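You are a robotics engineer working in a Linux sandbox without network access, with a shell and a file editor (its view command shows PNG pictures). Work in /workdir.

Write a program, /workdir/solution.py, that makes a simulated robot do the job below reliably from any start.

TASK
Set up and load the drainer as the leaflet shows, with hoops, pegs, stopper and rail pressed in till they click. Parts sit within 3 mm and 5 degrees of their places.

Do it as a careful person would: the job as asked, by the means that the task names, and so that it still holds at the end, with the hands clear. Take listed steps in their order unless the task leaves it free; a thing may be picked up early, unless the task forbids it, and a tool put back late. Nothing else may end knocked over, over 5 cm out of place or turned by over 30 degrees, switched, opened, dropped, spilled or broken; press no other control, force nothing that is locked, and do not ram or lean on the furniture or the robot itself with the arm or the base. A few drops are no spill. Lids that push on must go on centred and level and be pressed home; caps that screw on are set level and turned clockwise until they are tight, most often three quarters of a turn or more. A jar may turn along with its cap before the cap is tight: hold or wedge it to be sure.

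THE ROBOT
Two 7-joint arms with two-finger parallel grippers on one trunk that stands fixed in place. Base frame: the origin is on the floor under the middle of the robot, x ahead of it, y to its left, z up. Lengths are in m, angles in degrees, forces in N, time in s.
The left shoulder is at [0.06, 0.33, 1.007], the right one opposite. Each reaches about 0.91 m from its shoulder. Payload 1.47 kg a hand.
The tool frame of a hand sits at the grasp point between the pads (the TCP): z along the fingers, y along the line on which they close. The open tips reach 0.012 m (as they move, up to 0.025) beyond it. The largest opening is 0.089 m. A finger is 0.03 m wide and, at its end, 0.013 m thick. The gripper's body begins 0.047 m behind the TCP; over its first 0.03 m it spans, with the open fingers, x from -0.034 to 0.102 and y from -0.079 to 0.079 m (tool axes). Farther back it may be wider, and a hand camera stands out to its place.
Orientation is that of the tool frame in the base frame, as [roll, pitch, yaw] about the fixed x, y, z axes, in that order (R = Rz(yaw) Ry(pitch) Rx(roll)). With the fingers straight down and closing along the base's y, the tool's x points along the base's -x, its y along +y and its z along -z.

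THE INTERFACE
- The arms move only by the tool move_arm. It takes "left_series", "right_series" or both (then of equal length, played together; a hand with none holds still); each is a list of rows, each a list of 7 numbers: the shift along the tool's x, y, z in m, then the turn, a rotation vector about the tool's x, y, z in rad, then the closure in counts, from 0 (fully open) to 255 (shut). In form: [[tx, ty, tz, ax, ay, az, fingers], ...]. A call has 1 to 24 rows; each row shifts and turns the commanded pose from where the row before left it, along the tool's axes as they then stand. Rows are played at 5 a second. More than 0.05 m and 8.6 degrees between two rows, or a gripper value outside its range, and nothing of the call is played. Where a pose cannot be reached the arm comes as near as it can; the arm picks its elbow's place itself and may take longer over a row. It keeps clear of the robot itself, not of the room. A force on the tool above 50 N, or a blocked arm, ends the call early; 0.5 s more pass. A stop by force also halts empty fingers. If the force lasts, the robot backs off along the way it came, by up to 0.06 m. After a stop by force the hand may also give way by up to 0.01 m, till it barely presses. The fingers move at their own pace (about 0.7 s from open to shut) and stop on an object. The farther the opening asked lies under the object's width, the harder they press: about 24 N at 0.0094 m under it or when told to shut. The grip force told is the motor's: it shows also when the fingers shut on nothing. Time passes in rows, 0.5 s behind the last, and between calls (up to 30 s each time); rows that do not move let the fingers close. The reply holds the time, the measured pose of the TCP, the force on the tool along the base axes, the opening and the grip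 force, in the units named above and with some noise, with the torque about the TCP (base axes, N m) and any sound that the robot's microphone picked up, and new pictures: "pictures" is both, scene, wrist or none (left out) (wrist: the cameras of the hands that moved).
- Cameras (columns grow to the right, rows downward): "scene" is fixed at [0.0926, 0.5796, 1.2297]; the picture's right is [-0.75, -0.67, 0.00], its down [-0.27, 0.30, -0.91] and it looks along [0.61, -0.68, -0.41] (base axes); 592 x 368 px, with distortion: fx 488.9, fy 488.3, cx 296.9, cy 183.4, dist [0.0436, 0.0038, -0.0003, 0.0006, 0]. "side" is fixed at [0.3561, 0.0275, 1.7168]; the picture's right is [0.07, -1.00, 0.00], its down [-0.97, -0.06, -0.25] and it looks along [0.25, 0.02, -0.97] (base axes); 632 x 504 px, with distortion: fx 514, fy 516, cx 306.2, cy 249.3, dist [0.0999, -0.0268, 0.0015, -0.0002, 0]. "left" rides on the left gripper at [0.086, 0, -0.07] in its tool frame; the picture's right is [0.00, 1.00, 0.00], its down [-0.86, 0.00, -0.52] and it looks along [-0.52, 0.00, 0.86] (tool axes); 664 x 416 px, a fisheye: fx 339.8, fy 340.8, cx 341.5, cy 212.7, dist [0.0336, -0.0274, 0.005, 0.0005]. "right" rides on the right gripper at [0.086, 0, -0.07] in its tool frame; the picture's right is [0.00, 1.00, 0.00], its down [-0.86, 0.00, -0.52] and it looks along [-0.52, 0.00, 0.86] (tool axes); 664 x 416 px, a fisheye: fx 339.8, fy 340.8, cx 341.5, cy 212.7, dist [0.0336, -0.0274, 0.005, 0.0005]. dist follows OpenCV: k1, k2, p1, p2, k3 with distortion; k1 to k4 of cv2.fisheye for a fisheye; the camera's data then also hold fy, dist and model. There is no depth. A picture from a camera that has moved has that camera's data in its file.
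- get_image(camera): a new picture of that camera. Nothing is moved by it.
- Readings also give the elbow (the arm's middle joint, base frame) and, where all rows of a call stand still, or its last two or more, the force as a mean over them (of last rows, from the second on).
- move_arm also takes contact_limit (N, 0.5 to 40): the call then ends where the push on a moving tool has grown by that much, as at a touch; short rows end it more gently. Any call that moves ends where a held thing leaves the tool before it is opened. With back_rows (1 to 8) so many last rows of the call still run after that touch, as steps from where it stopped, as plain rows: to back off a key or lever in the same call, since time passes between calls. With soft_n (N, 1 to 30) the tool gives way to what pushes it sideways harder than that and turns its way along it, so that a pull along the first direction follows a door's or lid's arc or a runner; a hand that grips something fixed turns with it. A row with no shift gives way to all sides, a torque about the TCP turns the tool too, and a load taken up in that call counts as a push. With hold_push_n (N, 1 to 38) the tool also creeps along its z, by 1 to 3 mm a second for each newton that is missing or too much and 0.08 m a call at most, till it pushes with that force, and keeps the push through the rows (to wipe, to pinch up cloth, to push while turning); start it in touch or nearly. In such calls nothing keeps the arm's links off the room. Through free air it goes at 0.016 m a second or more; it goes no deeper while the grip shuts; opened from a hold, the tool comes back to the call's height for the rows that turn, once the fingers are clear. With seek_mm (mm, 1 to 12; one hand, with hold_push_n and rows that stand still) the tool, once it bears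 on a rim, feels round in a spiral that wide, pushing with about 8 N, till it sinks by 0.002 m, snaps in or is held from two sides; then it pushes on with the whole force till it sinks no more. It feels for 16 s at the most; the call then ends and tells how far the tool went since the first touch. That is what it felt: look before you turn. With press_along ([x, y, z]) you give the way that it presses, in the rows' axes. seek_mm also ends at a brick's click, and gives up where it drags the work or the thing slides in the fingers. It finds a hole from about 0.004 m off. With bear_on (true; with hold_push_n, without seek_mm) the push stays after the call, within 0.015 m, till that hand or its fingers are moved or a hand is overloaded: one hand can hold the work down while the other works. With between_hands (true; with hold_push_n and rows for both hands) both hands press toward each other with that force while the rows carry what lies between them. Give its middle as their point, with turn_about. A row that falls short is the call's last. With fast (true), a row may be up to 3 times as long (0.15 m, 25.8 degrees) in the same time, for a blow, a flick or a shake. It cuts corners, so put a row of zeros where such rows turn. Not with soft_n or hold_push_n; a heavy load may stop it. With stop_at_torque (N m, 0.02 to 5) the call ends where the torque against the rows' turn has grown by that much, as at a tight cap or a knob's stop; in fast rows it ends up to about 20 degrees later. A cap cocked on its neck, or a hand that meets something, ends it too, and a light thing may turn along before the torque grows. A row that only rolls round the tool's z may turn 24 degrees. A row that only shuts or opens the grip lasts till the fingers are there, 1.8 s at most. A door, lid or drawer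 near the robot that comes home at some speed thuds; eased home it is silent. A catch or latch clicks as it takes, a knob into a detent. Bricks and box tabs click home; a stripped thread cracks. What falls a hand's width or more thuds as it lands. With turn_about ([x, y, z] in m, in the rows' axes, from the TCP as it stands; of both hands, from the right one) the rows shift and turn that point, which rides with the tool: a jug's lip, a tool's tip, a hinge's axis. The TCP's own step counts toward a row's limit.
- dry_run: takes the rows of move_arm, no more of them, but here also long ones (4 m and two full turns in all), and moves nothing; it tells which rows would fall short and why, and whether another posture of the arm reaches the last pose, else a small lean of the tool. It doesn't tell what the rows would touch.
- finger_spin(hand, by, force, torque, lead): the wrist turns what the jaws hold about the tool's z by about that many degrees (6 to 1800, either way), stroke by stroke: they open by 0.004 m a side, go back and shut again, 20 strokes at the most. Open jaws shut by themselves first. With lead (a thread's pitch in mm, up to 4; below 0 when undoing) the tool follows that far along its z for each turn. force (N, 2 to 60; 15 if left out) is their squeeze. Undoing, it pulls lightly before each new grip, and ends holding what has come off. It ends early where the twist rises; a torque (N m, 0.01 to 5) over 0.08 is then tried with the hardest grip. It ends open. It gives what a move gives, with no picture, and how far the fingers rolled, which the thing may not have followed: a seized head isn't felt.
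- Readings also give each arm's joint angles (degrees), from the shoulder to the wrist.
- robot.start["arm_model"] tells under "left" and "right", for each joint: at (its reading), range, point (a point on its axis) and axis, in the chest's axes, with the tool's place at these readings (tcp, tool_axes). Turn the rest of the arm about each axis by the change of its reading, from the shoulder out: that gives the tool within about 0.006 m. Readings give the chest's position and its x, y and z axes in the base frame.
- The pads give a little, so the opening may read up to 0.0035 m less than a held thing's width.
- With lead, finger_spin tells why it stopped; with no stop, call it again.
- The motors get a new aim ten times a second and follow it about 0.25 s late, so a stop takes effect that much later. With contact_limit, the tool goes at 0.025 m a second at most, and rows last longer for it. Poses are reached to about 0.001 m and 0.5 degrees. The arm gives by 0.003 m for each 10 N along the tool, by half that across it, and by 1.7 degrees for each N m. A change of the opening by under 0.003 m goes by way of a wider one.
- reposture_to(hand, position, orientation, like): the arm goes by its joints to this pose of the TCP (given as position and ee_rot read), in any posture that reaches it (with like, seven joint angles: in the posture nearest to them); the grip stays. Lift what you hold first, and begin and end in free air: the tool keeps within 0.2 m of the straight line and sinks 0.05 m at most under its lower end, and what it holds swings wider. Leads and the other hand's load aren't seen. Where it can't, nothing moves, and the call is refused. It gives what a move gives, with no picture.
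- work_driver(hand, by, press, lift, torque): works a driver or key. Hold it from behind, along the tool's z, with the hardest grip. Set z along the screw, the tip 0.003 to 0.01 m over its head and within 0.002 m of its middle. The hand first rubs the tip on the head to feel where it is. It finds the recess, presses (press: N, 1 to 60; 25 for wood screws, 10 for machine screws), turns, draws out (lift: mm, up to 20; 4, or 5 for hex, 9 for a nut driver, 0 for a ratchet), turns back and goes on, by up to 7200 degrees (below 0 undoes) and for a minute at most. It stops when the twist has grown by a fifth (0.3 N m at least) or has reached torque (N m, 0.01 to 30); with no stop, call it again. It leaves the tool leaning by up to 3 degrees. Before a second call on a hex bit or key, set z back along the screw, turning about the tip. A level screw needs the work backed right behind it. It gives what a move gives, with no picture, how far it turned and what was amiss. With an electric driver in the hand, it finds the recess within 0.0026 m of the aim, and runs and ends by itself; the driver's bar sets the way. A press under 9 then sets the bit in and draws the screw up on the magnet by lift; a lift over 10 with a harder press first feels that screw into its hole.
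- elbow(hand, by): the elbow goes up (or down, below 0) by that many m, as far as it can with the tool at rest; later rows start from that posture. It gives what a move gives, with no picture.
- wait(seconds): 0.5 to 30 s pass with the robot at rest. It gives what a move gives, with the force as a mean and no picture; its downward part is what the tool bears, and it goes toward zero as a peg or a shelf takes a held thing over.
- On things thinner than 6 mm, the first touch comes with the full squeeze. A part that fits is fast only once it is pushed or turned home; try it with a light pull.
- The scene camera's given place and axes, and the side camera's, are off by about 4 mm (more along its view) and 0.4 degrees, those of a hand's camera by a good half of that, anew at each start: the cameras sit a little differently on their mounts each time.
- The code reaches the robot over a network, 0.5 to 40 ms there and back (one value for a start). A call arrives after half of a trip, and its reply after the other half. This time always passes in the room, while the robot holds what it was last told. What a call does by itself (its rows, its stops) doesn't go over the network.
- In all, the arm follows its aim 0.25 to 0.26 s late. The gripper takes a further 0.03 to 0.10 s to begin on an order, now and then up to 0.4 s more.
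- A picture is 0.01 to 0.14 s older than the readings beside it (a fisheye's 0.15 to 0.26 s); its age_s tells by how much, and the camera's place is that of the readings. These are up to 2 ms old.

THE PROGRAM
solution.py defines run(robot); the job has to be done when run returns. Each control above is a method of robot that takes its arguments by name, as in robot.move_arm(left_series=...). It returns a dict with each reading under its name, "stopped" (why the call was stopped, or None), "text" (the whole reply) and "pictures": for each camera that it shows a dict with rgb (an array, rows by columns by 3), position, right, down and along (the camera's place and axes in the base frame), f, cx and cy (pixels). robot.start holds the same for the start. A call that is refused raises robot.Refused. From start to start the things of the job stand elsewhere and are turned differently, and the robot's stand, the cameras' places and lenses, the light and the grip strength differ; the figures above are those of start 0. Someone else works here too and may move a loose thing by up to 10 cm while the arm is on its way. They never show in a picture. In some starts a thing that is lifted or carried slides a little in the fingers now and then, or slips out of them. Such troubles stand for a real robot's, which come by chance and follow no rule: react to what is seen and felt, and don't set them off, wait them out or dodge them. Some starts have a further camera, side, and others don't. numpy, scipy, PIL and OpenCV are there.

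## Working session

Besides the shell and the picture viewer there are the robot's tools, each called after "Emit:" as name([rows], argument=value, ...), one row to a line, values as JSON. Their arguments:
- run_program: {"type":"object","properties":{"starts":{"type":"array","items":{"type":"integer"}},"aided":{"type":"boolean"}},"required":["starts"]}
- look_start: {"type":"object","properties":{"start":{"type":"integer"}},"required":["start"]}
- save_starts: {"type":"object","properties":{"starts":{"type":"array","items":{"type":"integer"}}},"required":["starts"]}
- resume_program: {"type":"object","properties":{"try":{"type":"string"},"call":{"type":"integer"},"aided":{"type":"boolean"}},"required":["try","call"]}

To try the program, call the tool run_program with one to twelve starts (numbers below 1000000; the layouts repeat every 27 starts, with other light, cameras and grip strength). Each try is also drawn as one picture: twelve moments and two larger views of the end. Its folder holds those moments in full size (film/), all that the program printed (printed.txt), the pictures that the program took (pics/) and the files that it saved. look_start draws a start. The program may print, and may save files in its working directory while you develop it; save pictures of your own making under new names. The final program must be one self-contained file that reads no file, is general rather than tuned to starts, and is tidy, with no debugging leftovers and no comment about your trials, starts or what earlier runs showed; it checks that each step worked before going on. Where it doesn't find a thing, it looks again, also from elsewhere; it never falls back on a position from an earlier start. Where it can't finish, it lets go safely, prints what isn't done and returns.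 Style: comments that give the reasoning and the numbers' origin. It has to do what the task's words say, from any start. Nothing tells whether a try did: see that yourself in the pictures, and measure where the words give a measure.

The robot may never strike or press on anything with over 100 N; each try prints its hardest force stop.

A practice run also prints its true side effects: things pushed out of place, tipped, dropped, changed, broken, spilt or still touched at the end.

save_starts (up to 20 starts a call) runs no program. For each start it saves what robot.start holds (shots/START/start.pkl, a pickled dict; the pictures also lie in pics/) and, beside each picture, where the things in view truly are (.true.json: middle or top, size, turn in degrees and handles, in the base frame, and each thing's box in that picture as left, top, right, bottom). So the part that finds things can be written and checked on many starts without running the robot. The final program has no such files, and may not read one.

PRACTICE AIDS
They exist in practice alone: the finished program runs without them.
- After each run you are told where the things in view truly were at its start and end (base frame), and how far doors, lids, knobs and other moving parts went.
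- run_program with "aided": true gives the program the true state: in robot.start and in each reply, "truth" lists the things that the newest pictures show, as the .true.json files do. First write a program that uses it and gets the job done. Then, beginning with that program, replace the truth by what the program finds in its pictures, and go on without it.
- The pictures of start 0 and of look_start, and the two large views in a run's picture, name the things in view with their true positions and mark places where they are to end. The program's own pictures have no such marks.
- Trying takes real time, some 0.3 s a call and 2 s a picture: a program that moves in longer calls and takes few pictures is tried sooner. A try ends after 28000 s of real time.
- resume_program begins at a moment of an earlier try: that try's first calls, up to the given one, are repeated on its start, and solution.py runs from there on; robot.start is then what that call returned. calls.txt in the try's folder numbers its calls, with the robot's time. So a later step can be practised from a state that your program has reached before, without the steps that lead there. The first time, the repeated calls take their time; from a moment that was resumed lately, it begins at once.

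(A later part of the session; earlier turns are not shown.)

```bash
cd /workdir && ls && wc -l src/* && cat src/1_geometry.py src/2_models.py
```

```text
ba.py
camlib.py
dev.py
e1.py
e2.py
e3.py
e4.py
e5.py
e6.py
e7.py
kin.py
lib0.py
meas.py
mont.py
mounts.pkl
pics
runs
shots
sim.py
solution.py
src
start0
t1.py
t2.py
t3.py
t4.py
t5.py
t6.py
t7.py
t8.py
t9.py
v
  238 src/1_geometry.py
  207 src/2_models.py
  285 src/3_vision.py
  190 src/4_arm.py
  263 src/5_moves.py
  440 src/6_job.py
 1623 total
"""Set up and load the dish drainer as its leaflet shows.

The program carries a solid model of every part. The hand cameras find the
parts by matching the models' edges, a planner picks a hand and a grip that
are in reach and free of collisions at both ends of each transfer, and every
part is measured again in the hand, over its place, before it is set down.

Lengths are in metres unless they are written with MM or stand in a model,
and poses are 4 x 4 matrices in the robot's base frame.
"""
import functools
import itertools

import cv2
import numpy as np
from scipy.spatial.transform import Rotation

MM = 0.001
EX, EY, EZ = np.eye(3)


# ---------------------------------------------------------------- poses

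def unit(v):
    v = np.asarray(v, float)
    return v / np.maximum(np.linalg.norm(v, axis=-1, keepdims=True), 1e-12)


def pose(turn=np.eye(3), place=(0, 0, 0)):
    """Poses from rotation matrices and positions; both may be stacks."""
    turn, place = np.asarray(turn, float), np.asarray(place, float)
    out = np.zeros(np.broadcast_shapes(turn.shape[:-2], place.shape[:-1]) + (4, 4))
    out[..., :3, :3], out[..., :3, 3], out[..., 3, 3] = turn, place, 1
    return out


def at(x=0.0, y=0.0, z=0.0):
    return pose(place=(x, y, z))


def spin(vector):
    """Rotation matrices from rotation vectors."""
    vector = np.asarray(vector, float)
    flat = Rotation.from_rotvec(vector.reshape(-1, 3)).as_matrix()
    return flat.reshape(vector.shape + (3,))


def spin_of(turn):
    """Rotation vectors from rotation matrices or poses."""
    flat = Rotation.from_matrix(turn[..., :3, :3].reshape(-1, 3, 3)).as_rotvec()
    return flat.reshape(turn.shape[:-2] + (3,))


def about(axis, degrees):
    return pose(spin(np.radians(degrees) * np.asarray(axis, float)))


def inverse(T):
    back = np.swapaxes(T[..., :3, :3], -1, -2)
    out = T.copy()
    out[..., :3, :3], out[..., :3, 3:] = back, -back @ T[..., :3, 3:]
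    return out


def apply(T, points):
    """The points moved by a pose; a stack of poses gives a set of points for each."""
    if T.ndim > 2:
        return np.atleast_2d(points) @ np.swapaxes(T[..., :3, :3], -1, -2) + T[..., None, :3, 3]
    return points @ T[:3, :3].T + T[:3, 3]


def shifted(T, by):
    """The pose moved by a vector given in the base frame."""
    return pose(T[..., :3, :3], T[..., :3, 3] + by)


def angle_between(a, b):
    return np.degrees(np.arccos(np.clip(np.sum(unit(a) * unit(b), -1), -1, 1)))


def swing(a, b):
    """The smallest rotation, as a vector, that takes direction a to b."""
    return unit(np.cross(a, b)) * np.radians(angle_between(a, b))[..., None]


def apart(a, b):
    """The distance between two poses, and the angle between them in degrees."""
    return (np.linalg.norm(a[..., :3, 3] - b[..., :3, 3], axis=-1),
            np.degrees(np.linalg.norm(spin_of(inverse(a) @ b), axis=-1)))


def line(start, goal, step=0.04, turn=8.0):
    """Poses on the straight way after start, at most a step and a turn (degrees) apart."""
    distance, angle = apart(start, goal)
    count = int(max(distance / step, angle / turn)) + 1
    shares = np.arange(1, count + 1)[:, None] / count
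    return pose(spin(shares * spin_of(goal @ inverse(start))) @ start[:3, :3],
                start[:3, 3] + shares * (goal - start)[:3, 3])


# ---------------------------------------------------------------- shapes
# A solid is convex and is given by two rings of corners, in mm, that run
# anticlockwise seen from above: the lower ring and the upper one.

def ring(outline, z):
    return np.column_stack([outline, np.full(len(outline), float(z))])


def rectangle(half_x, half_y, x=0, y=0, corner=0):
    signs = np.array([(1, 1), (-1, 1), (-1, -1), (1, -1)])
    middles = signs * (half_x - corner, half_y - corner) + (x, y)
    if not corner:
        return middles.astype(float)
    angles = np.radians(90 * np.arange(4)[:, None] + (0, 22.5, 45, 67.5, 90))
    arcs = corner * np.stack([np.cos(angles), np.sin(angles)], -1)
    return (middles[:, None] + arcs).reshape(-1, 2)


def circle(radius, x=0, y=0, sides=24):
    angles = np.arange(sides) * 2 * np.pi / sides
    return np.column_stack([x + radius * np.cos(angles), y + radius * np.sin(angles)])


def prism(outline, z0, z1):
    return ring(outline, z0), ring(outline, z1)


def box(x0, x1, y0, y1, z0, z1):
    return prism(rectangle(abs(x1 - x0) / 2, abs(y1 - y0) / 2,
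                           (x0 + x1) / 2, (y0 + y1) / 2), z0, z1)


def cone(r0, r1, z0, z1, sides=24):
    return ring(circle(r0, sides=sides), z0), ring(circle(r1, sides=sides), z1)


def wall(outer, inner, z0, z1):
    """The wall between two outlines, as one solid for each side."""
    return [prism(np.array([outer[i - 1], outer[i], inner[i], inner[i - 1]]), z0, z1)
            for i in range(len(outer))]


def inside(points, low, high):
    within = (points > low) & (points < high)
    return within[..., 0] & within[..., 1] & within[..., 2]


class Shape:
    """A union of convex solids, with sample points along its edges.

    marks are closed lines on faces that look up (the mouth of a socket, a
    painted line): they show as edges but need no solid of their own.
    """

    def __init__(self, solids, marks=(), spacing=3.0):
        self.corners = np.vstack([r for solid in solids for r in solid]) * MM
        self.low, self.high = self.corners.min(0), self.corners.max(0)
        self.middle, self.radius = (self.low + self.high) / 2, np.linalg.norm(self.high - self.low) / 2
        normals, offsets, lines = [], [], []
        for lower, upper in solids:
            sides = unit(np.cross(np.roll(lower, -1, 0) - lower, upper - lower))
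            normals.append(np.vstack([sides, -EZ, EZ]))
            offsets.append(np.r_[np.sum(sides * lower, 1), -lower[0, 2], upper[0, 2]] * MM)
            caps = np.tile(EZ, (len(sides), 1))
            lines += [(lower, np.roll(lower, -1, 0), sides, -caps),
                      (upper, np.roll(upper, -1, 0), sides, caps),
                      (lower, upper, np.roll(sides, 1, 0), sides)]
        self.normals, self.offsets = np.vstack(normals), np.concatenate(offsets)
        self.firsts = np.cumsum([0] + [len(n) for n in normals[:-1]])
        self.spacing = spacing * MM
        if spacing:
            self.sample_edges(lines, marks, spacing)

    def sample_edges(self, lines, marks, spacing):
        """Keep, for each sample, its direction and the two faces that meet there."""
        solid_count = sum(len(line[0]) for line in lines)
        for mark in marks:
            up = np.tile(EZ, (len(mark), 1))
            lines = lines + [(mark, np.roll(mark, -1, 0), up, up)]
        start, end, first, second = (np.vstack(column) for column in zip(*lines))
        length = np.linalg.norm(end - start, axis=1)
        reached = np.cumsum(length)
        stations = np.arange(spacing / 2, reached[-1], spacing)
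        i = np.searchsorted(reached, stations)
        along = unit(end - start)[i]
        points = (end[i] - along * (reached[i] - stations)[:, None]) * MM
        first, second, marked = first[i], second[i], i >= solid_count
        smooth = (angle_between(first, second) < 31) & ~marked
        # Probe the three quarters round an edge that its own solid leaves
        # free. With one or all three filled, two solids merely join there.
        filled = sum((self.distance(points + 0.2 * MM * side) < 0).astype(int)
                     for side in (first - second, second - first, first + second))
        buried = self.distance(points + 0.2 * MM * (first + second)) < 0
        keep = np.where(smooth | marked, ~buried, filled == 0)
        self.points, self.along, self.smooth = points[keep], along[keep], smooth[keep]
        self.first, self.second = first[keep], second[keep]

    def distance(self, points):
        """Signed distance, a little short beyond edges and corners."""
        heights = self.normals @ points.T - self.offsets[:, None]
        return functools.reduce(np.minimum, (faces.max(0) for faces in np.split(heights, self.firsts[1:])))

    def nearest(self, points, far):
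        """For each set of points, the least distance from the shape, up to `far`."""
        close = inside(points, self.low - far, self.high + far)
        distances = np.full(close.shape, far)
        if close.any():
            distances[close] = self.distance(points[close])
        return distances.min(-1, initial=far)

    def hides(self, points, eye):
        """Which points the shape hides from the eye (both in its own frame)."""
        rays = eye - points
        share = np.clip(np.sum((self.middle - points) * rays, 1) / np.sum(rays * rays, 1), 0, 1)
        near = np.linalg.norm(points + share[:, None] * rays - self.middle, axis=1) < self.radius
        hidden = np.zeros(len(points), bool)
        if near.any():
            here = points[near] @ self.normals.T - self.offsets
            there = self.normals @ eye - self.offsets
            with np.errstate(divide="ignore", invalid="ignore"):
                crossing = here / (here - there)
            enters = np.where(here > 0, np.where(there > 0, 2, crossing), 0)
            leaves = np.where(there > 0, crossing, 1)
            crossed = (np.maximum.reduceat(enters, self.firsts, axis=1)
                       < np.minimum.reduceat(leaves, self.firsts, axis=1))
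            outside = np.maximum.reduceat(there, self.firsts) > 0   # not the camera's own case
            hidden[near] = crossed[:, outside].any(1)
        return hidden

    def facing(self, eye):
        """Edge samples that face the eye: creases, and the outline of round sides."""
        rays = eye - self.points
        first, second = np.sum(rays * self.first, 1) > 0, np.sum(rays * self.second, 1) > 0
        return np.flatnonzero(np.where(self.smooth, first != second, first | second))

    def skin(self, chosen):
        """The samples lifted just off the surface, so that they do not hide themselves."""
        return self.points[chosen] + 0.3 * MM * (self.first[chosen] + self.second[chosen])


# ---------------------------------------------------------------- the parts
# All sizes are in mm and were measured on the parts. Each part's frame has its
# origin under its foot and z up, as it stands in the finished drainer.

FLOOR = 8                                   # the tray's floor and the seat of every socket
HOOP_SLOTS = [(-110, 0), (-80, 0), (-50, 0)]
PEG_SOCKETS = [(8, 35), (8, -35)]
DRAIN = (75, -52)
RAIL_SLOT = (117, 15)

BASE = Shape(
    [prism(rectangle(131.5, 71.5, corner=8.5), 0, FLOOR)]
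    + wall(rectangle(135, 75, corner=12), rectangle(131.5, 71.5, corner=8.5), 0, 16)
    + [prism(rectangle(9.5, 28.5, *p), FLOOR, 20) for p in HOOP_SLOTS]
    + [box(-120, -40, 31 * s, 36 * s, FLOOR, 30) for s in (1, -1)]
    + [prism(circle(12, *p), FLOOR, 20) for p in PEG_SOCKETS]
    + [prism(circle(12, *DRAIN), FLOOR, 16), prism(rectangle(9.5, 53.5, *RAIL_SLOT), FLOOR, 20)],
    [ring(rectangle(6.7, 25.7, *p), 20) for p in HOOP_SLOTS]
    + [ring(circle(7.7, *p), 20) for p in PEG_SOCKETS]
    + [ring(circle(6.6, *DRAIN), 16), ring(rectangle(6.7, 50.7, *RAIL_SLOT), 20)],
    spacing=4)

# The parts board, with z = 0 on its top. Its holders are things to keep off.
BOARD_HALF, BOARD_THICKNESS = (330, 140), 12
HOLDERS = ([(9.5, 28.5, x, -94.5, 8) for x in (-110, -65, -20)]
           + [(9.5, 53.5, 185, 55.5, 8), (21.5, 5, 240, -94.5, 25)])
BOARD = Shape(
    [prism(rectangle(*BOARD_HALF), -BOARD_THICKNESS, 0)]
    + [prism(rectangle(*h[:4]), 0, h[4]) for h in HOLDERS]
    + [prism(circle(10.5, x, -94.5), 0, 8) for x in (30, 75)]
    + [box(x + 8 * s, x + 12 * s, 5, 116, 0, 65) for x in (-196, -261) for s in (1, -1)],
    spacing=5)

# What surrounds the board, in its frame: the table, the leaflet that leans back
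# behind it, the crate at one end and the kitchen things at the other.
ROOM = Shape([box(-900, 900, -160, 450, -60, -BOARD_THICKNESS),
              (ring(rectangle(215, 103, 0, 247), -BOARD_THICKNESS), ring(rectangle(215, 10, 0, 340), 258)),
              box(348, 750, -101, 290, -BOARD_THICKNESS, 40),
              box(-800, -345, -140, 170, -BOARD_THICKNESS, 60),
              box(-800, -215, 170, 350, -BOARD_THICKNESS, 200)], spacing=15)

HOOP = Shape([box(-6, 6, -25, 25, 0, 17.5), box(-6, 6, -25, 25, 69, 78)]
             + [box(-6, 6, 18 * s, 25 * s, 17.5, 69) for s in (1, -1)])
PEG = Shape([cone(7, 7, 0, 57), cone(7, 6.3, 57, 57.7)], spacing=2)
STOPPER = Shape([cone(6, 6, 0, 8), cone(8.8, 8.8, 8, 23.6)], spacing=1.5)
RAIL = Shape([box(-6, 6, -50, 50, 0, 15.5)]
             + [box(-2.7, 2.7, 42.4 * s, 48.4 * s, 15.5, 120) for s in (1, -1)]
             + [box(-2.7, 2.7, -42.4, 42.4, z, z + 10) for z in (41, 101)])
# The cup's hook is on its +x side; two pairs of ribs form the divider's groove.
CUP = Shape([box(-26, 13, -34.4, 34.4, 0, 3)]
            + wall(rectangle(22, 36.8, -6.5), rectangle(19.5, 34.4, -6.5), 0, 84)
            + [box(13.5, 28.4, -35, 35, 84, 86.7), box(26, 28.4, -35, 35, 71.5, 84)]
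            + [box(x, x + 3, 2 * s, 5.2 * s, 3, 77) for x in (-26, 10) for s in (1, -1)])
DIVIDER = Shape([box(-18.5, 18.5, -1.5, 1.5, 0, 84), box(-13.5, 13.5, -6, 6, 84, 99)])
# The saucer's z is its axis and points to its hollow side.
SAUCER = Shape([cone(30, 60, 0, 9.5, 48), cone(60, 60, 9.5, 14, 48)],
               [ring(circle(60.1, sides=48), 9.5)], spacing=4)
GLASS = Shape([cone(28.3, 23.7, 0, 71.5, 36)])    # upside down, mouth at z = 0


def tip_reach(opening):
    """How far the finger tips stand beyond the TCP: the fingers swing on 60 mm links."""
    return np.sqrt(0.06 ** 2 - (opening / 2 - 0.007) ** 2) - 0.035


@functools.lru_cache(maxsize=None)
def hand_shape(opening_mm):
    """The gripper, its camera and the wrist, in the tool frame."""
    half, tip = opening_mm / 2, tip_reach(opening_mm * MM) / MM
    solids = [box(-34, 34, -52, 52, -155, -45), box(-15, 15, -88, 88, -85, -45),
              box(-57, -33, -30, 30, -122, -78), box(34, 109, -17, 17, -102, -64),
              cone(40, 40, -250, -155, 8)]
    for s in (1, -1):
        solids += [box(-15, 15, s * half, s * (half + 7), tip - 38, tip),
                   box(-12, 12, s * half, s * (half + 13), tip - 50, tip - 8),
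                   box(-15, 15, s * (half + 4), s * (half + 30), -45, tip - 38)]
    return Shape(solids, spacing=0)


# Colours as log(red / green), log(blue / green) and log(brightness / the
# picture's median), each with its tolerance. Shade changes only the last.
COLOURS = {"teal": ((-0.65, -0.05, 0.0), (0.22, 0.15, 1.0)),
           "orange": ((0.52, -0.85, 0.3), (0.15, 0.22, 1.0)),
           "amber": ((0.38, -0.42, -0.2), (0.13, 0.17, 0.7)),
           "blue": ((-0.22, 0.40, -0.2), (0.18, 0.20, 1.0)),
           "black": ((0.03, -0.06, -1.15), (0.15, 0.15, 0.35)),
           "pale": ((0.02, -0.05, 0.65), (0.13, 0.13, 0.5)),
           "brown": ((0.13, -0.11, -0.2), (0.13, 0.13, 0.4))}


def lattice(xs, ys, zs):
    return np.array(list(itertools.product(xs, ys, zs)), float)


LEANS = sorted({s * a for s in (1, -1) for a in (0, 10, 20, 30, 45, 60, 70, 80, 90, 105, 120, 135, 150)})
ALL_ROUND = range(0, 180, 30)


def pinch(point, across, width, cost=0.0, toward=-EZ, leans=LEANS, turns=(0,)):
    """The grips that close on a point (mm) of a part, as (frame, width, cost).

    The hand may lean about the line on which it closes and have its camera on
    either side. It is best along `toward`, the way in which the part is pushed.
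    """
    return [(about(EZ, turn) @ pose(np.column_stack([np.cross(y, toward), y, toward]), np.array(point) * MM)
             @ about(EY, lean), width * MM, cost + (lean / 75) ** 2)
            for y in (across, -across) for lean in leans for turn in turns]


class Kind:
    """What the parts of one kind have in common.

    core: points inside the part (mm) that show its colour from every side.
    stances: the ways it can rest, as turns; the first is how it is laid out.
    twins: the turns about its z that leave it the same (more than two: it is round).
    """

    def __init__(self, name, shape, colour, core, stances=(np.eye(4),), twins=(0,), grips=()):
        self.name, self.shape, self.round = name, shape, len(twins) > 2
        self.colour, self.core = list(COLOURS).index(colour), np.asarray(core, float) * MM
        self.twins = np.array([about(EZ, angle) for angle in twins])
        self.stances = [shifted(s, -apply(s, shape.corners)[:, 2].min() * EZ
                                - apply(s, shape.middle) * (1, 1, 0)) for s in stances]
        self.frames, self.widths, self.costs = (np.array([g[i] for g in grips]) for i in range(3))


UPRIGHT, INVERTED, ROUND = np.eye(4), about(EX, 180), range(0, 360, 30)
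TRAY = Kind("base", BASE, "pale", lattice((-25, 40, 95), (-20, 20, 55), (FLOOR,)))
PARTS_BOARD = Kind("board", BOARD, "brown", lattice((-300, -150, 150, 300), (-125, -40), (0,)))
SURROUNDINGS = Kind("room", ROOM, "pale", ())
HOOPS = Kind("hoop", HOOP, "teal",
             np.vstack([lattice((0,), (-21.5, 21.5), (12, 32, 52, 73)), lattice((0,), (-7, 7), (12, 73))]),
             (UPRIGHT, about(EY, 90), about(EX, 90)), (0, 180),
             pinch((0, 0, 72), EX, 12) + pinch((0, 0, 68), EY, 50, 0.5))
PEGS = Kind("peg", PEG, "orange", lattice((0,), (0,), (13, 23, 33, 43, 53)),
            (UPRIGHT, about(EY, 90)), ROUND, pinch((0, 0, 48), EY, 14, turns=ALL_ROUND))
STOPPERS = Kind("stopper", STOPPER, "black", lattice((-4, 4), (-4, 4), (12, 20)),
                (UPRIGHT, about(EY, 90), INVERTED), ROUND, pinch((0, 0, 19), EY, 17.6, turns=ALL_ROUND))
RAILS = Kind("rail", RAIL, "teal", lattice((0,), (-44, -22, 0, 22, 44), (12,)),
             (UPRIGHT, about(EY, 91.5)), (0, 180),
             pinch((0, 0, 106), EX, 5.4) + pinch((0, 45.4, 78), EY, 6, 2) + pinch((0, -45.4, 78), EY, 6, 2))
CUPS = Kind("cup", CUP, "pale", lattice((-24, 11), (-32, 0, 32), (40, 80)),
            (UPRIGHT, about(EY, -90), about(EX, 90), about(EX, -90), about(EY, 80), INVERTED),
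            grips=pinch((0, 0, 78), EX, 56.9) + pinch((-6.5, 0, 72), EY, 73.6, 0.3)
            + pinch((-6.5, 35.6, 76), EY, 2.4, 1.5) + pinch((-6.5, -35.6, 76), EY, 2.4, 1.5))
# Held by the very end of its head, the divider goes home with the pads still above the cup.
DIVIDERS = Kind("divider", DIVIDER, "teal",
                np.vstack([lattice((-13, 13), (0,), (6, 30, 54, 78)), lattice((-8, 8), (0,), (92,))]),
                (about(EX, 87), about(EY, 90)), (0, 180),
                pinch((0, 0, 101.5), EX, 27, leans=(-85, -80, 80, 85))
                + pinch((0, 0, 92), EX, 27, 0.3) + pinch((0, 0, 92), EY, 12, 0.3)
                + pinch((0, 0, 62), EX, 37, 0.3) + pinch((8, 0, 62), EY, 3, 0.5) + pinch((-8, 0, 62), EY, 3, 0.5))
# A saucer lines up with the pads, so they must lie on its wall, which slopes by 18 degrees.
SAUCERS = Kind("saucer", SAUCER, "blue", ring(circle(60, sides=24), 12),
               (about(EY, 90), UPRIGHT, INVERTED), range(0, 360, 15),
               pinch((51, 0, 9), unit((-9.5, 0, 30)), 4.7, toward=unit((-30, 0, -9.5)),
                     leans=(0,), turns=range(0, 360, 15)))
GLASSES = Kind("glass", GLASS, "amber", lattice((-10, 10), (-10, 10), (30, 66)),
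               (UPRIGHT, about(EY, 86.3), INVERTED), ROUND, pinch((0, 0, 58), EY, 50, turns=ALL_ROUND))


class Thing:
    """One thing in the room, as the program believes it to be."""

    def __init__(self, kind, place):
        self.kind, self.shape, self.pose = kind, kind.shape, place
        self.outlined = None

    def outline(self):
        """Its edge samples in the base frame, and the box round them."""
        if self.outlined is None or self.outlined[0] is not self.pose:
            points = apply(self.pose, self.shape.points)
            self.outlined = self.pose, points, points.min(0) - 2 * MM, points.max(0) + 2 * MM
        return self.outlined[1:]

    @property
    def middle(self):
        return apply(self.pose, self.shape.middle)

    def twin_of(self, goal):
        """Of the poses in which the thing looks as it would at the goal, the one nearest its own."""
        if self.kind.round:
            return pose(spin(swing(self.pose[:3, 2], goal[:3, 2])) @ self.pose[:3, :3], goal[:3, 3])
        return min(goal @ self.kind.twins, key=lambda twin: apart(self.pose, twin)[1])

    def misfit(self, goal):
        """How far its middle is from where the goal has it, and by how many degrees it is turned."""
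        centre = at(*self.shape.middle)
        return apart(self.pose @ centre, self.twin_of(goal) @ centre)


def gaps(shape, places, things, far):
    """For each of the poses, how near the shape comes to any of the things, up to `far`.

    Its corners are held against their faces, and their edges against its faces.
    """
    corners = apply(places, shape.corners)
    low, high = corners.min((0, 1)) - far, corners.max((0, 1)) + far
    least, edges = np.full(len(places), far), [np.zeros((0, 3))]
    for thing in things:
        points, bottom, top = thing.outline()
        if np.all((bottom < high) & (top > low)):
            least = np.minimum(least, thing.shape.nearest(apply(inverse(thing.pose) @ places, shape.corners), far))
            edges.append(points[inside(points, low, high)])
    return np.minimum(least, shape.nearest(apply(inverse(places), np.vstack(edges)), far))
```

```bash
cd /workdir && cat src/3_vision.py
```

```text
# ---------------------------------------------------------------- pictures

def edge_field(image):
    """Edge contrast times (cos, sin) of twice the gradient's angle, from all three colours."""
    gx, gy = (cv2.Scharr(image, cv2.CV_32F, *d, scale=1 / 32) for d in ((1, 0), (0, 1)))
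    total = np.ones((1, 3), np.float32)
    field = np.dstack([cv2.transform(gx * gx - gy * gy, total), cv2.transform(2 * gx * gy, total)])
    size = np.sqrt(cv2.magnitude(field[..., 0], field[..., 1])) + 1e-3
    # Contrast is taken relative to the local brightness, so shade counts like sun.
    level = cv2.GaussianBlur(cv2.transform(image, total / 3), (0, 0), 3) + 25
    return field / (size * level)[..., None]


def sample(image, pixels):
    pixels = pixels.astype(np.float32)
    return cv2.remap(image, pixels[..., 0], pixels[..., 1], cv2.INTER_LINEAR)


class Sight:
    """What the camera of an arm sees with the tool at a pose; hands are (shape, pose)."""

    def __init__(self, arm, tool, hands):
        self.arm, self.tool, self.hands = arm, tool, hands

    @property
    def camera(self):
        return self.tool @ self.arm.mount

    def project(self, points):
        """Pixels of points, by OpenCV's fisheye model."""
        lens, local = self.arm.lens, apply(inverse(self.camera), points)
        aside = np.hypot(local[..., 0], local[..., 1]) + 1e-9
        angle = np.arctan2(aside, local[..., 2])
        bent = angle * np.polyval([*lens["dist"][::-1], 1], angle ** 2)
        scale = (bent / aside)[..., None] * (lens["f"], lens["fy"])
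        return local[..., :2] * scale + (lens["cx"], lens["cy"])

    def shows(self, points, blockers=()):
        """Which points lie in the picture and behind neither a hand nor a blocker."""
        camera, pixels = self.camera, self.project(points)
        height, width = self.arm.lens["rgb"].shape[:2]
        seen = np.all((pixels > 6) & (pixels < (width - 6, height - 6)), -1)
        seen &= angle_between(points - camera[:3, 3], camera[:3, 2]) < 58   # the corners are black
        for shape, place in [*self.hands, *blockers]:
            back = inverse(place)
            seen[seen] = ~shape.hides(apply(back, points[seen]), apply(back, camera[:3, 3]))
        return seen


class View(Sight):
    """A picture that the camera of an arm has taken where it is now."""

    def __init__(self, rgb, arm, hands):
        super().__init__(arm, arm.pose, hands)
        self.image = cv2.GaussianBlur(rgb.astype(np.float32), (0, 0), 0.6)
        self.edges = edge_field(self.image)

    def tints(self):
        """How well each pixel fits each of the colours (0 to 255)."""
        red, green, blue = cv2.split(np.log(self.image + 4))
        measures = np.dstack([red - green, blue - green, green - np.median(green)])
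        return np.dstack([255 * np.exp(-0.5 * np.sum(((measures - middle) / spread) ** 2, -1))
                          for middle, spread in np.float32(list(COLOURS.values()))]).astype(np.uint8)


class Trace:
    """The edges of one thing in one view, and the picture's edges near each of them."""

    PEAKS = 5

    def __init__(self, thing, view, scene, window):
        shape, place, camera = thing.shape, thing.pose, view.camera
        chosen = shape.facing(apply(inverse(place), camera[:3, 3]))
        blockers = [(t.shape, t.pose) for t in scene if t is not thing] + [(shape, place)]
        chosen = chosen[view.shows(apply(place, shape.skin(chosen)), blockers)]
        self.thing, self.view, self.chosen = thing, view, chosen
        self.points = apply(place, shape.points[chosen])
        self.pixels = view.project(self.points)
        if not len(chosen):
            return
        slopes = np.stack([view.project(self.points + 1e-4 * e) - self.pixels
                           for e in np.eye(3)], -1) / 1e-4
        tangent = np.einsum("nij,nj->ni", slopes, shape.along[chosen] @ place[:3, :3].T)
        self.normal = unit(tangent[:, ::-1] * (1, -1))
        self.slope = np.einsum("ni,nij->nj", self.normal, slopes)
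        # Errors along an edge go together, so 20 pixels of it count as one reading.
        self.weight = np.linalg.norm(tangent, axis=1) * shape.spacing / 20
        self.find_peaks(window)

    def find_peaks(self, window):
        steps = np.arange(-window, window + 0.1, 0.5)
        nx, ny = self.normal.T
        field = sample(self.view.edges, self.pixels[:, None] + steps[:, None] * self.normal[:, None])
        line = field[..., 0] * (nx * nx - ny * ny)[:, None] + field[..., 1] * (2 * nx * ny)[:, None]
        before, here, after = line[:, :-4], line[:, 2:-2], line[:, 4:]
        is_peak = (here > line[:, 1:-3]) & (here >= line[:, 3:-1])
        # Grain gives contrasts of up to 0.012; from 0.04 on an edge is beyond doubt.
        strength = np.where(is_peak, np.clip((here - 0.012) / 0.03, 0, 1), 0)
        vertex = 0.5 * (before - after) / np.minimum(before - 2 * here + after, -1e-6)
        best = np.argsort(-strength * here, axis=1)[:, :self.PEAKS]
        self.offsets = np.take_along_axis(steps[2:-2] + np.clip(vertex, -0.5, 0.5), best, 1)
        self.strength = np.take_along_axis(strength, best, 1)

    def slopes_for(self, centre, axes):
        """Pixels across each edge for a shift along, and a turn about, the given axes."""
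        return np.hstack([self.slope @ axes, np.cross(self.points - centre, self.slope) @ axes])

    def agreement(self):
        """For each edge sample, how well an edge of the picture lies on it (0 to 1)."""
        return (self.strength * np.exp(-0.5 * (self.offsets / 1.2) ** 2)).max(1)


def traces(things, views, scene, window=3):
    found = (Trace(thing, view, scene, window) for thing in things for view in views)
    return [t for t in found if len(t.chosen) >= 8]


def doubt(shift, turn, axes=np.eye(3), lever=np.zeros(3)):
    """How far a pose may be off: mm along, and degrees about, each of three axes.

    lever leads from the point about which the thing turns to its middle.
    """
    spread = np.zeros((6, 6))
    spread[:3, :3] = axes * np.asarray(shift) * MM
    spread[3:, 3:] = axes * np.radians(turn)
    spread[:3, 3:] = np.cross(spread[3:, 3:].T, lever).T
    return spread


def settle_edges(slopes, found, start, blur, tries):
    """The most likely unknowns (in units of their doubt), by annealed soft matching.

    Each edge sample is drawn to the picture's edges near it. The pull reaches
    `blur` pixels at first and narrows, so that close parallel edges sort
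    themselves out. Several starting guesses are run and the best one is kept.
    """
    offsets, strength, weight = (np.concatenate([getattr(t, k) for t in found])
                                 for k in ("offsets", "strength", "weight"))
    guesses = start + np.random.default_rng(0).normal(size=(tries, len(start))) * 0.8
    guesses[0] = start
    for width in np.geomspace(blur, 0.7, 14):
        misses = offsets - ((guesses - start) @ slopes.T)[..., None]
        pulls = strength * np.exp(-0.5 * (misses / width) ** 2)
        support = pulls.sum(-1) + 0.08
        score = np.log(support) @ weight - 0.5 * np.sum(guesses ** 2, 1)
        trust = weight / support / width ** 2
        stiffness = slopes.T * (trust * pulls.sum(-1))[:, None] @ slopes + np.eye(len(start))
        force = (trust * (pulls * misses).sum(-1)) @ slopes - guesses
        guesses = guesses + np.linalg.solve(stiffness, force[..., None])[..., 0]
    return guesses[np.argmax(score)]


def fit(doubts, views, scene, window=10, arms=()):
    """Move the things (doubts: thing -> doubt) so that their edges match the views.

    With arms, the mounts of their cameras are fitted as well. The robot's data
    have them about 3 mm and 0.25 degrees off.
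    """
    owners = [*doubts, *arms]
    spreads = {**doubts, **{arm: doubt(3.5, 0.3) for arm in arms}}
    first = {**{t: t.pose for t in doubts}, **{arm: arm.mount for arm in arms}}
    slots = {owner: slice(6 * i, 6 * i + 6) for i, owner in enumerate(owners)}
    unknowns = np.zeros(6 * len(owners))
    for reach, tries in ((window, 1 if arms else 12), (max(window / 2, 4), 1), (4, 1)):
        found = traces(doubts, views, scene, reach)
        if not found:
            return []
        rows = []
        for t in found:
            row = np.zeros((len(t.points), len(unknowns)))
            row[:, slots[t.thing]] = t.slopes_for(t.thing.middle, np.eye(3)) @ spreads[t.thing]
            if t.view.arm in arms:
                camera = t.view.camera
                row[:, slots[t.view.arm]] = (-t.slopes_for(camera[:3, 3], camera[:3, :3])
                                             @ spreads[t.view.arm])
            rows.append(row)
        unknowns = settle_edges(np.vstack(rows), found, unknowns, reach / 3, tries)
        for owner in owners:
            shift, turn = np.split(spreads[owner] @ unknowns[slots[owner]], 2)
            if owner in doubts:
                middle = apply(first[owner], owner.shape.middle)
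                owner.pose = pose(spin(turn), middle + shift) @ at(*-middle) @ first[owner]
            else:
                owner.mount = first[owner] @ pose(spin(turn), shift)
    return traces(doubts, views, scene)


def match(found):
    """The share of the traced edges that the pictures bear out."""
    total = sum(t.weight.sum() for t in found)
    return sum(t.agreement() @ t.weight for t in found) / total if total else 0.0


def tint(thing, views, scene):
    """How well the thing's core shows its colour where nothing else hides it."""
    core, values = apply(thing.pose, thing.kind.core), []
    blockers = [(t.shape, t.pose) for t in scene if t is not thing]
    for view in views:
        seen = view.shows(core + 0.5 * MM * EZ, blockers)
        if seen.any():
            values.append(sample(view.tints[..., thing.kind.colour], view.project(core[seen])[None])[0])
    return np.concatenate(values).mean() / 255 if values else 0.0


class Search:
    """Looks for things by stacking the views, as seen from above, level by level.

    An edge or a colour that really lies at a level falls on the same spot in
    all views; anything higher or lower is smeared out.
    """

    BINS = 8

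    def __init__(self, views, low, high, cell):
        self.views, self.cell, self.low = views, cell, np.array(low[:2])
        self.size = 8 * np.ceil((np.array(high[:2]) - self.low) / cell / 8).astype(int)
        self.levels = {}

    def level(self, index):
        """Evidence for edges in each of the directions, then for each colour."""
        if index not in self.levels:
            # Projecting every eighth point is enough: the lens bends smoothly.
            xs, ys = (low + self.cell * (np.arange(-8, n + 8, 8) + 3.5) for low, n in zip(self.low, self.size))
            points = lattice(xs, ys, (index * 2 * self.cell,))
            edges = tints = count = 0
            for view in self.views:
                coarse = np.column_stack([view.project(points), view.shows(points)])
                fine = cv2.resize(np.float32(coarse).reshape(len(xs), len(ys), 3), None, fx=8, fy=8)[8:-8, 8:-8]
                seen = np.float32(fine[..., 2:] > 0.75)
                field = edge_field(sample(view.image, fine))
                edges = edges + seen * field / (cv2.magnitude(field[..., 0], field[..., 1])[..., None] + 0.04)
                tints, count = tints + seen * sample(view.tints, fine), count + seen
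            edges, tints = edges / np.maximum(count, 1.5), tints / np.maximum(count, 1.5) / 255
            angles = 2 * np.pi * np.arange(self.BINS) / self.BINS
            maps = [cv2.dilate(edges @ np.float32([np.cos(a), np.sin(a)]), np.ones((3, 3))) for a in angles]
            self.levels[index] = np.stack(maps + list(np.moveaxis(tints, -1, 0))).astype(np.float16)
        return self.levels[index]

    def template(self, kind, stance):
        """The level edges that show from above, and their directions."""
        shape, eye = kind.shape, apply(inverse(stance), np.array([0.01, 0.02, 2.0]))
        chosen = shape.facing(eye)
        chosen = chosen[~shape.hides(shape.skin(chosen), eye)]
        along = shape.along[chosen] @ stance[:3, :3].T
        level = np.flatnonzero(np.abs(along[:, 2]) < 0.6)
        level = level[np.random.default_rng(0).permutation(len(level))[:90]]
        return apply(stance, shape.points[chosen[level]]), along[level]

    def gather(self, points, channels, cache):
        """The mean evidence under the points, for every place of their origin."""
        total = np.zeros(self.size, np.float32)
        steps = np.round(points / (self.cell, self.cell, 2 * self.cell)).astype(int)
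        for (i, j, k), channel in zip(steps, channels):
            if (k, channel) not in cache:
                cache[k, channel] = self.level(k)[channel].astype(np.float32)
            source = cache[k, channel][max(i, 0):max(self.size[0] + i, 0), max(j, 0):max(self.size[1] + j, 0)]
            total[max(-i, 0):, max(-j, 0):][:source.shape[0], :source.shape[1]] += source
        return total / len(points)

    def guesses(self, kind, stances, heights, count):
        """The likeliest poses of a kind, resting in one of the stances at one of the heights."""
        found = []
        for stance in stances:
            points, along = self.template(kind, stance)
            core, cache = apply(stance, kind.core), {}
            span = 360 / len(kind.twins) if abs(stance[2, 2]) > 0.9 else 360
            turns = int(np.radians(span) * np.hypot(*points.T[:2]).max() / (2.5 * self.cell)) + 1
            if kind.round and abs(stance[2, 2]) > 0.9:
                turns = 1
            options = [at(z=z) @ about(EZ, yaw) for z in heights for yaw in np.arange(turns) * span / turns]
            best, which = np.full(self.size, -1.0, np.float32), np.zeros(self.size, int)
            for n, option in enumerate(options):
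                dx, dy, _ = (along @ option[:3, :3].T).T
                bins = np.round(-np.arctan2(dy, dx) / np.pi * self.BINS).astype(int) % self.BINS
                score = ((self.gather(apply(option, points), bins, cache) + 0.05)
                         * (self.gather(apply(option, core), [self.BINS + kind.colour] * len(core), cache) + 0.1))
                which[score > best] = n
                best = np.maximum(best, score)
            for i, j in np.argwhere(best == cv2.dilate(best, np.ones((9, 9)))):
                found.append((best[i, j], at(*(self.low + self.cell * np.array([i, j]))) @ options[which[i, j]] @ stance))
        found.sort(key=lambda entry: -entry[0])
        return [place for _, place in found[:count]]
```

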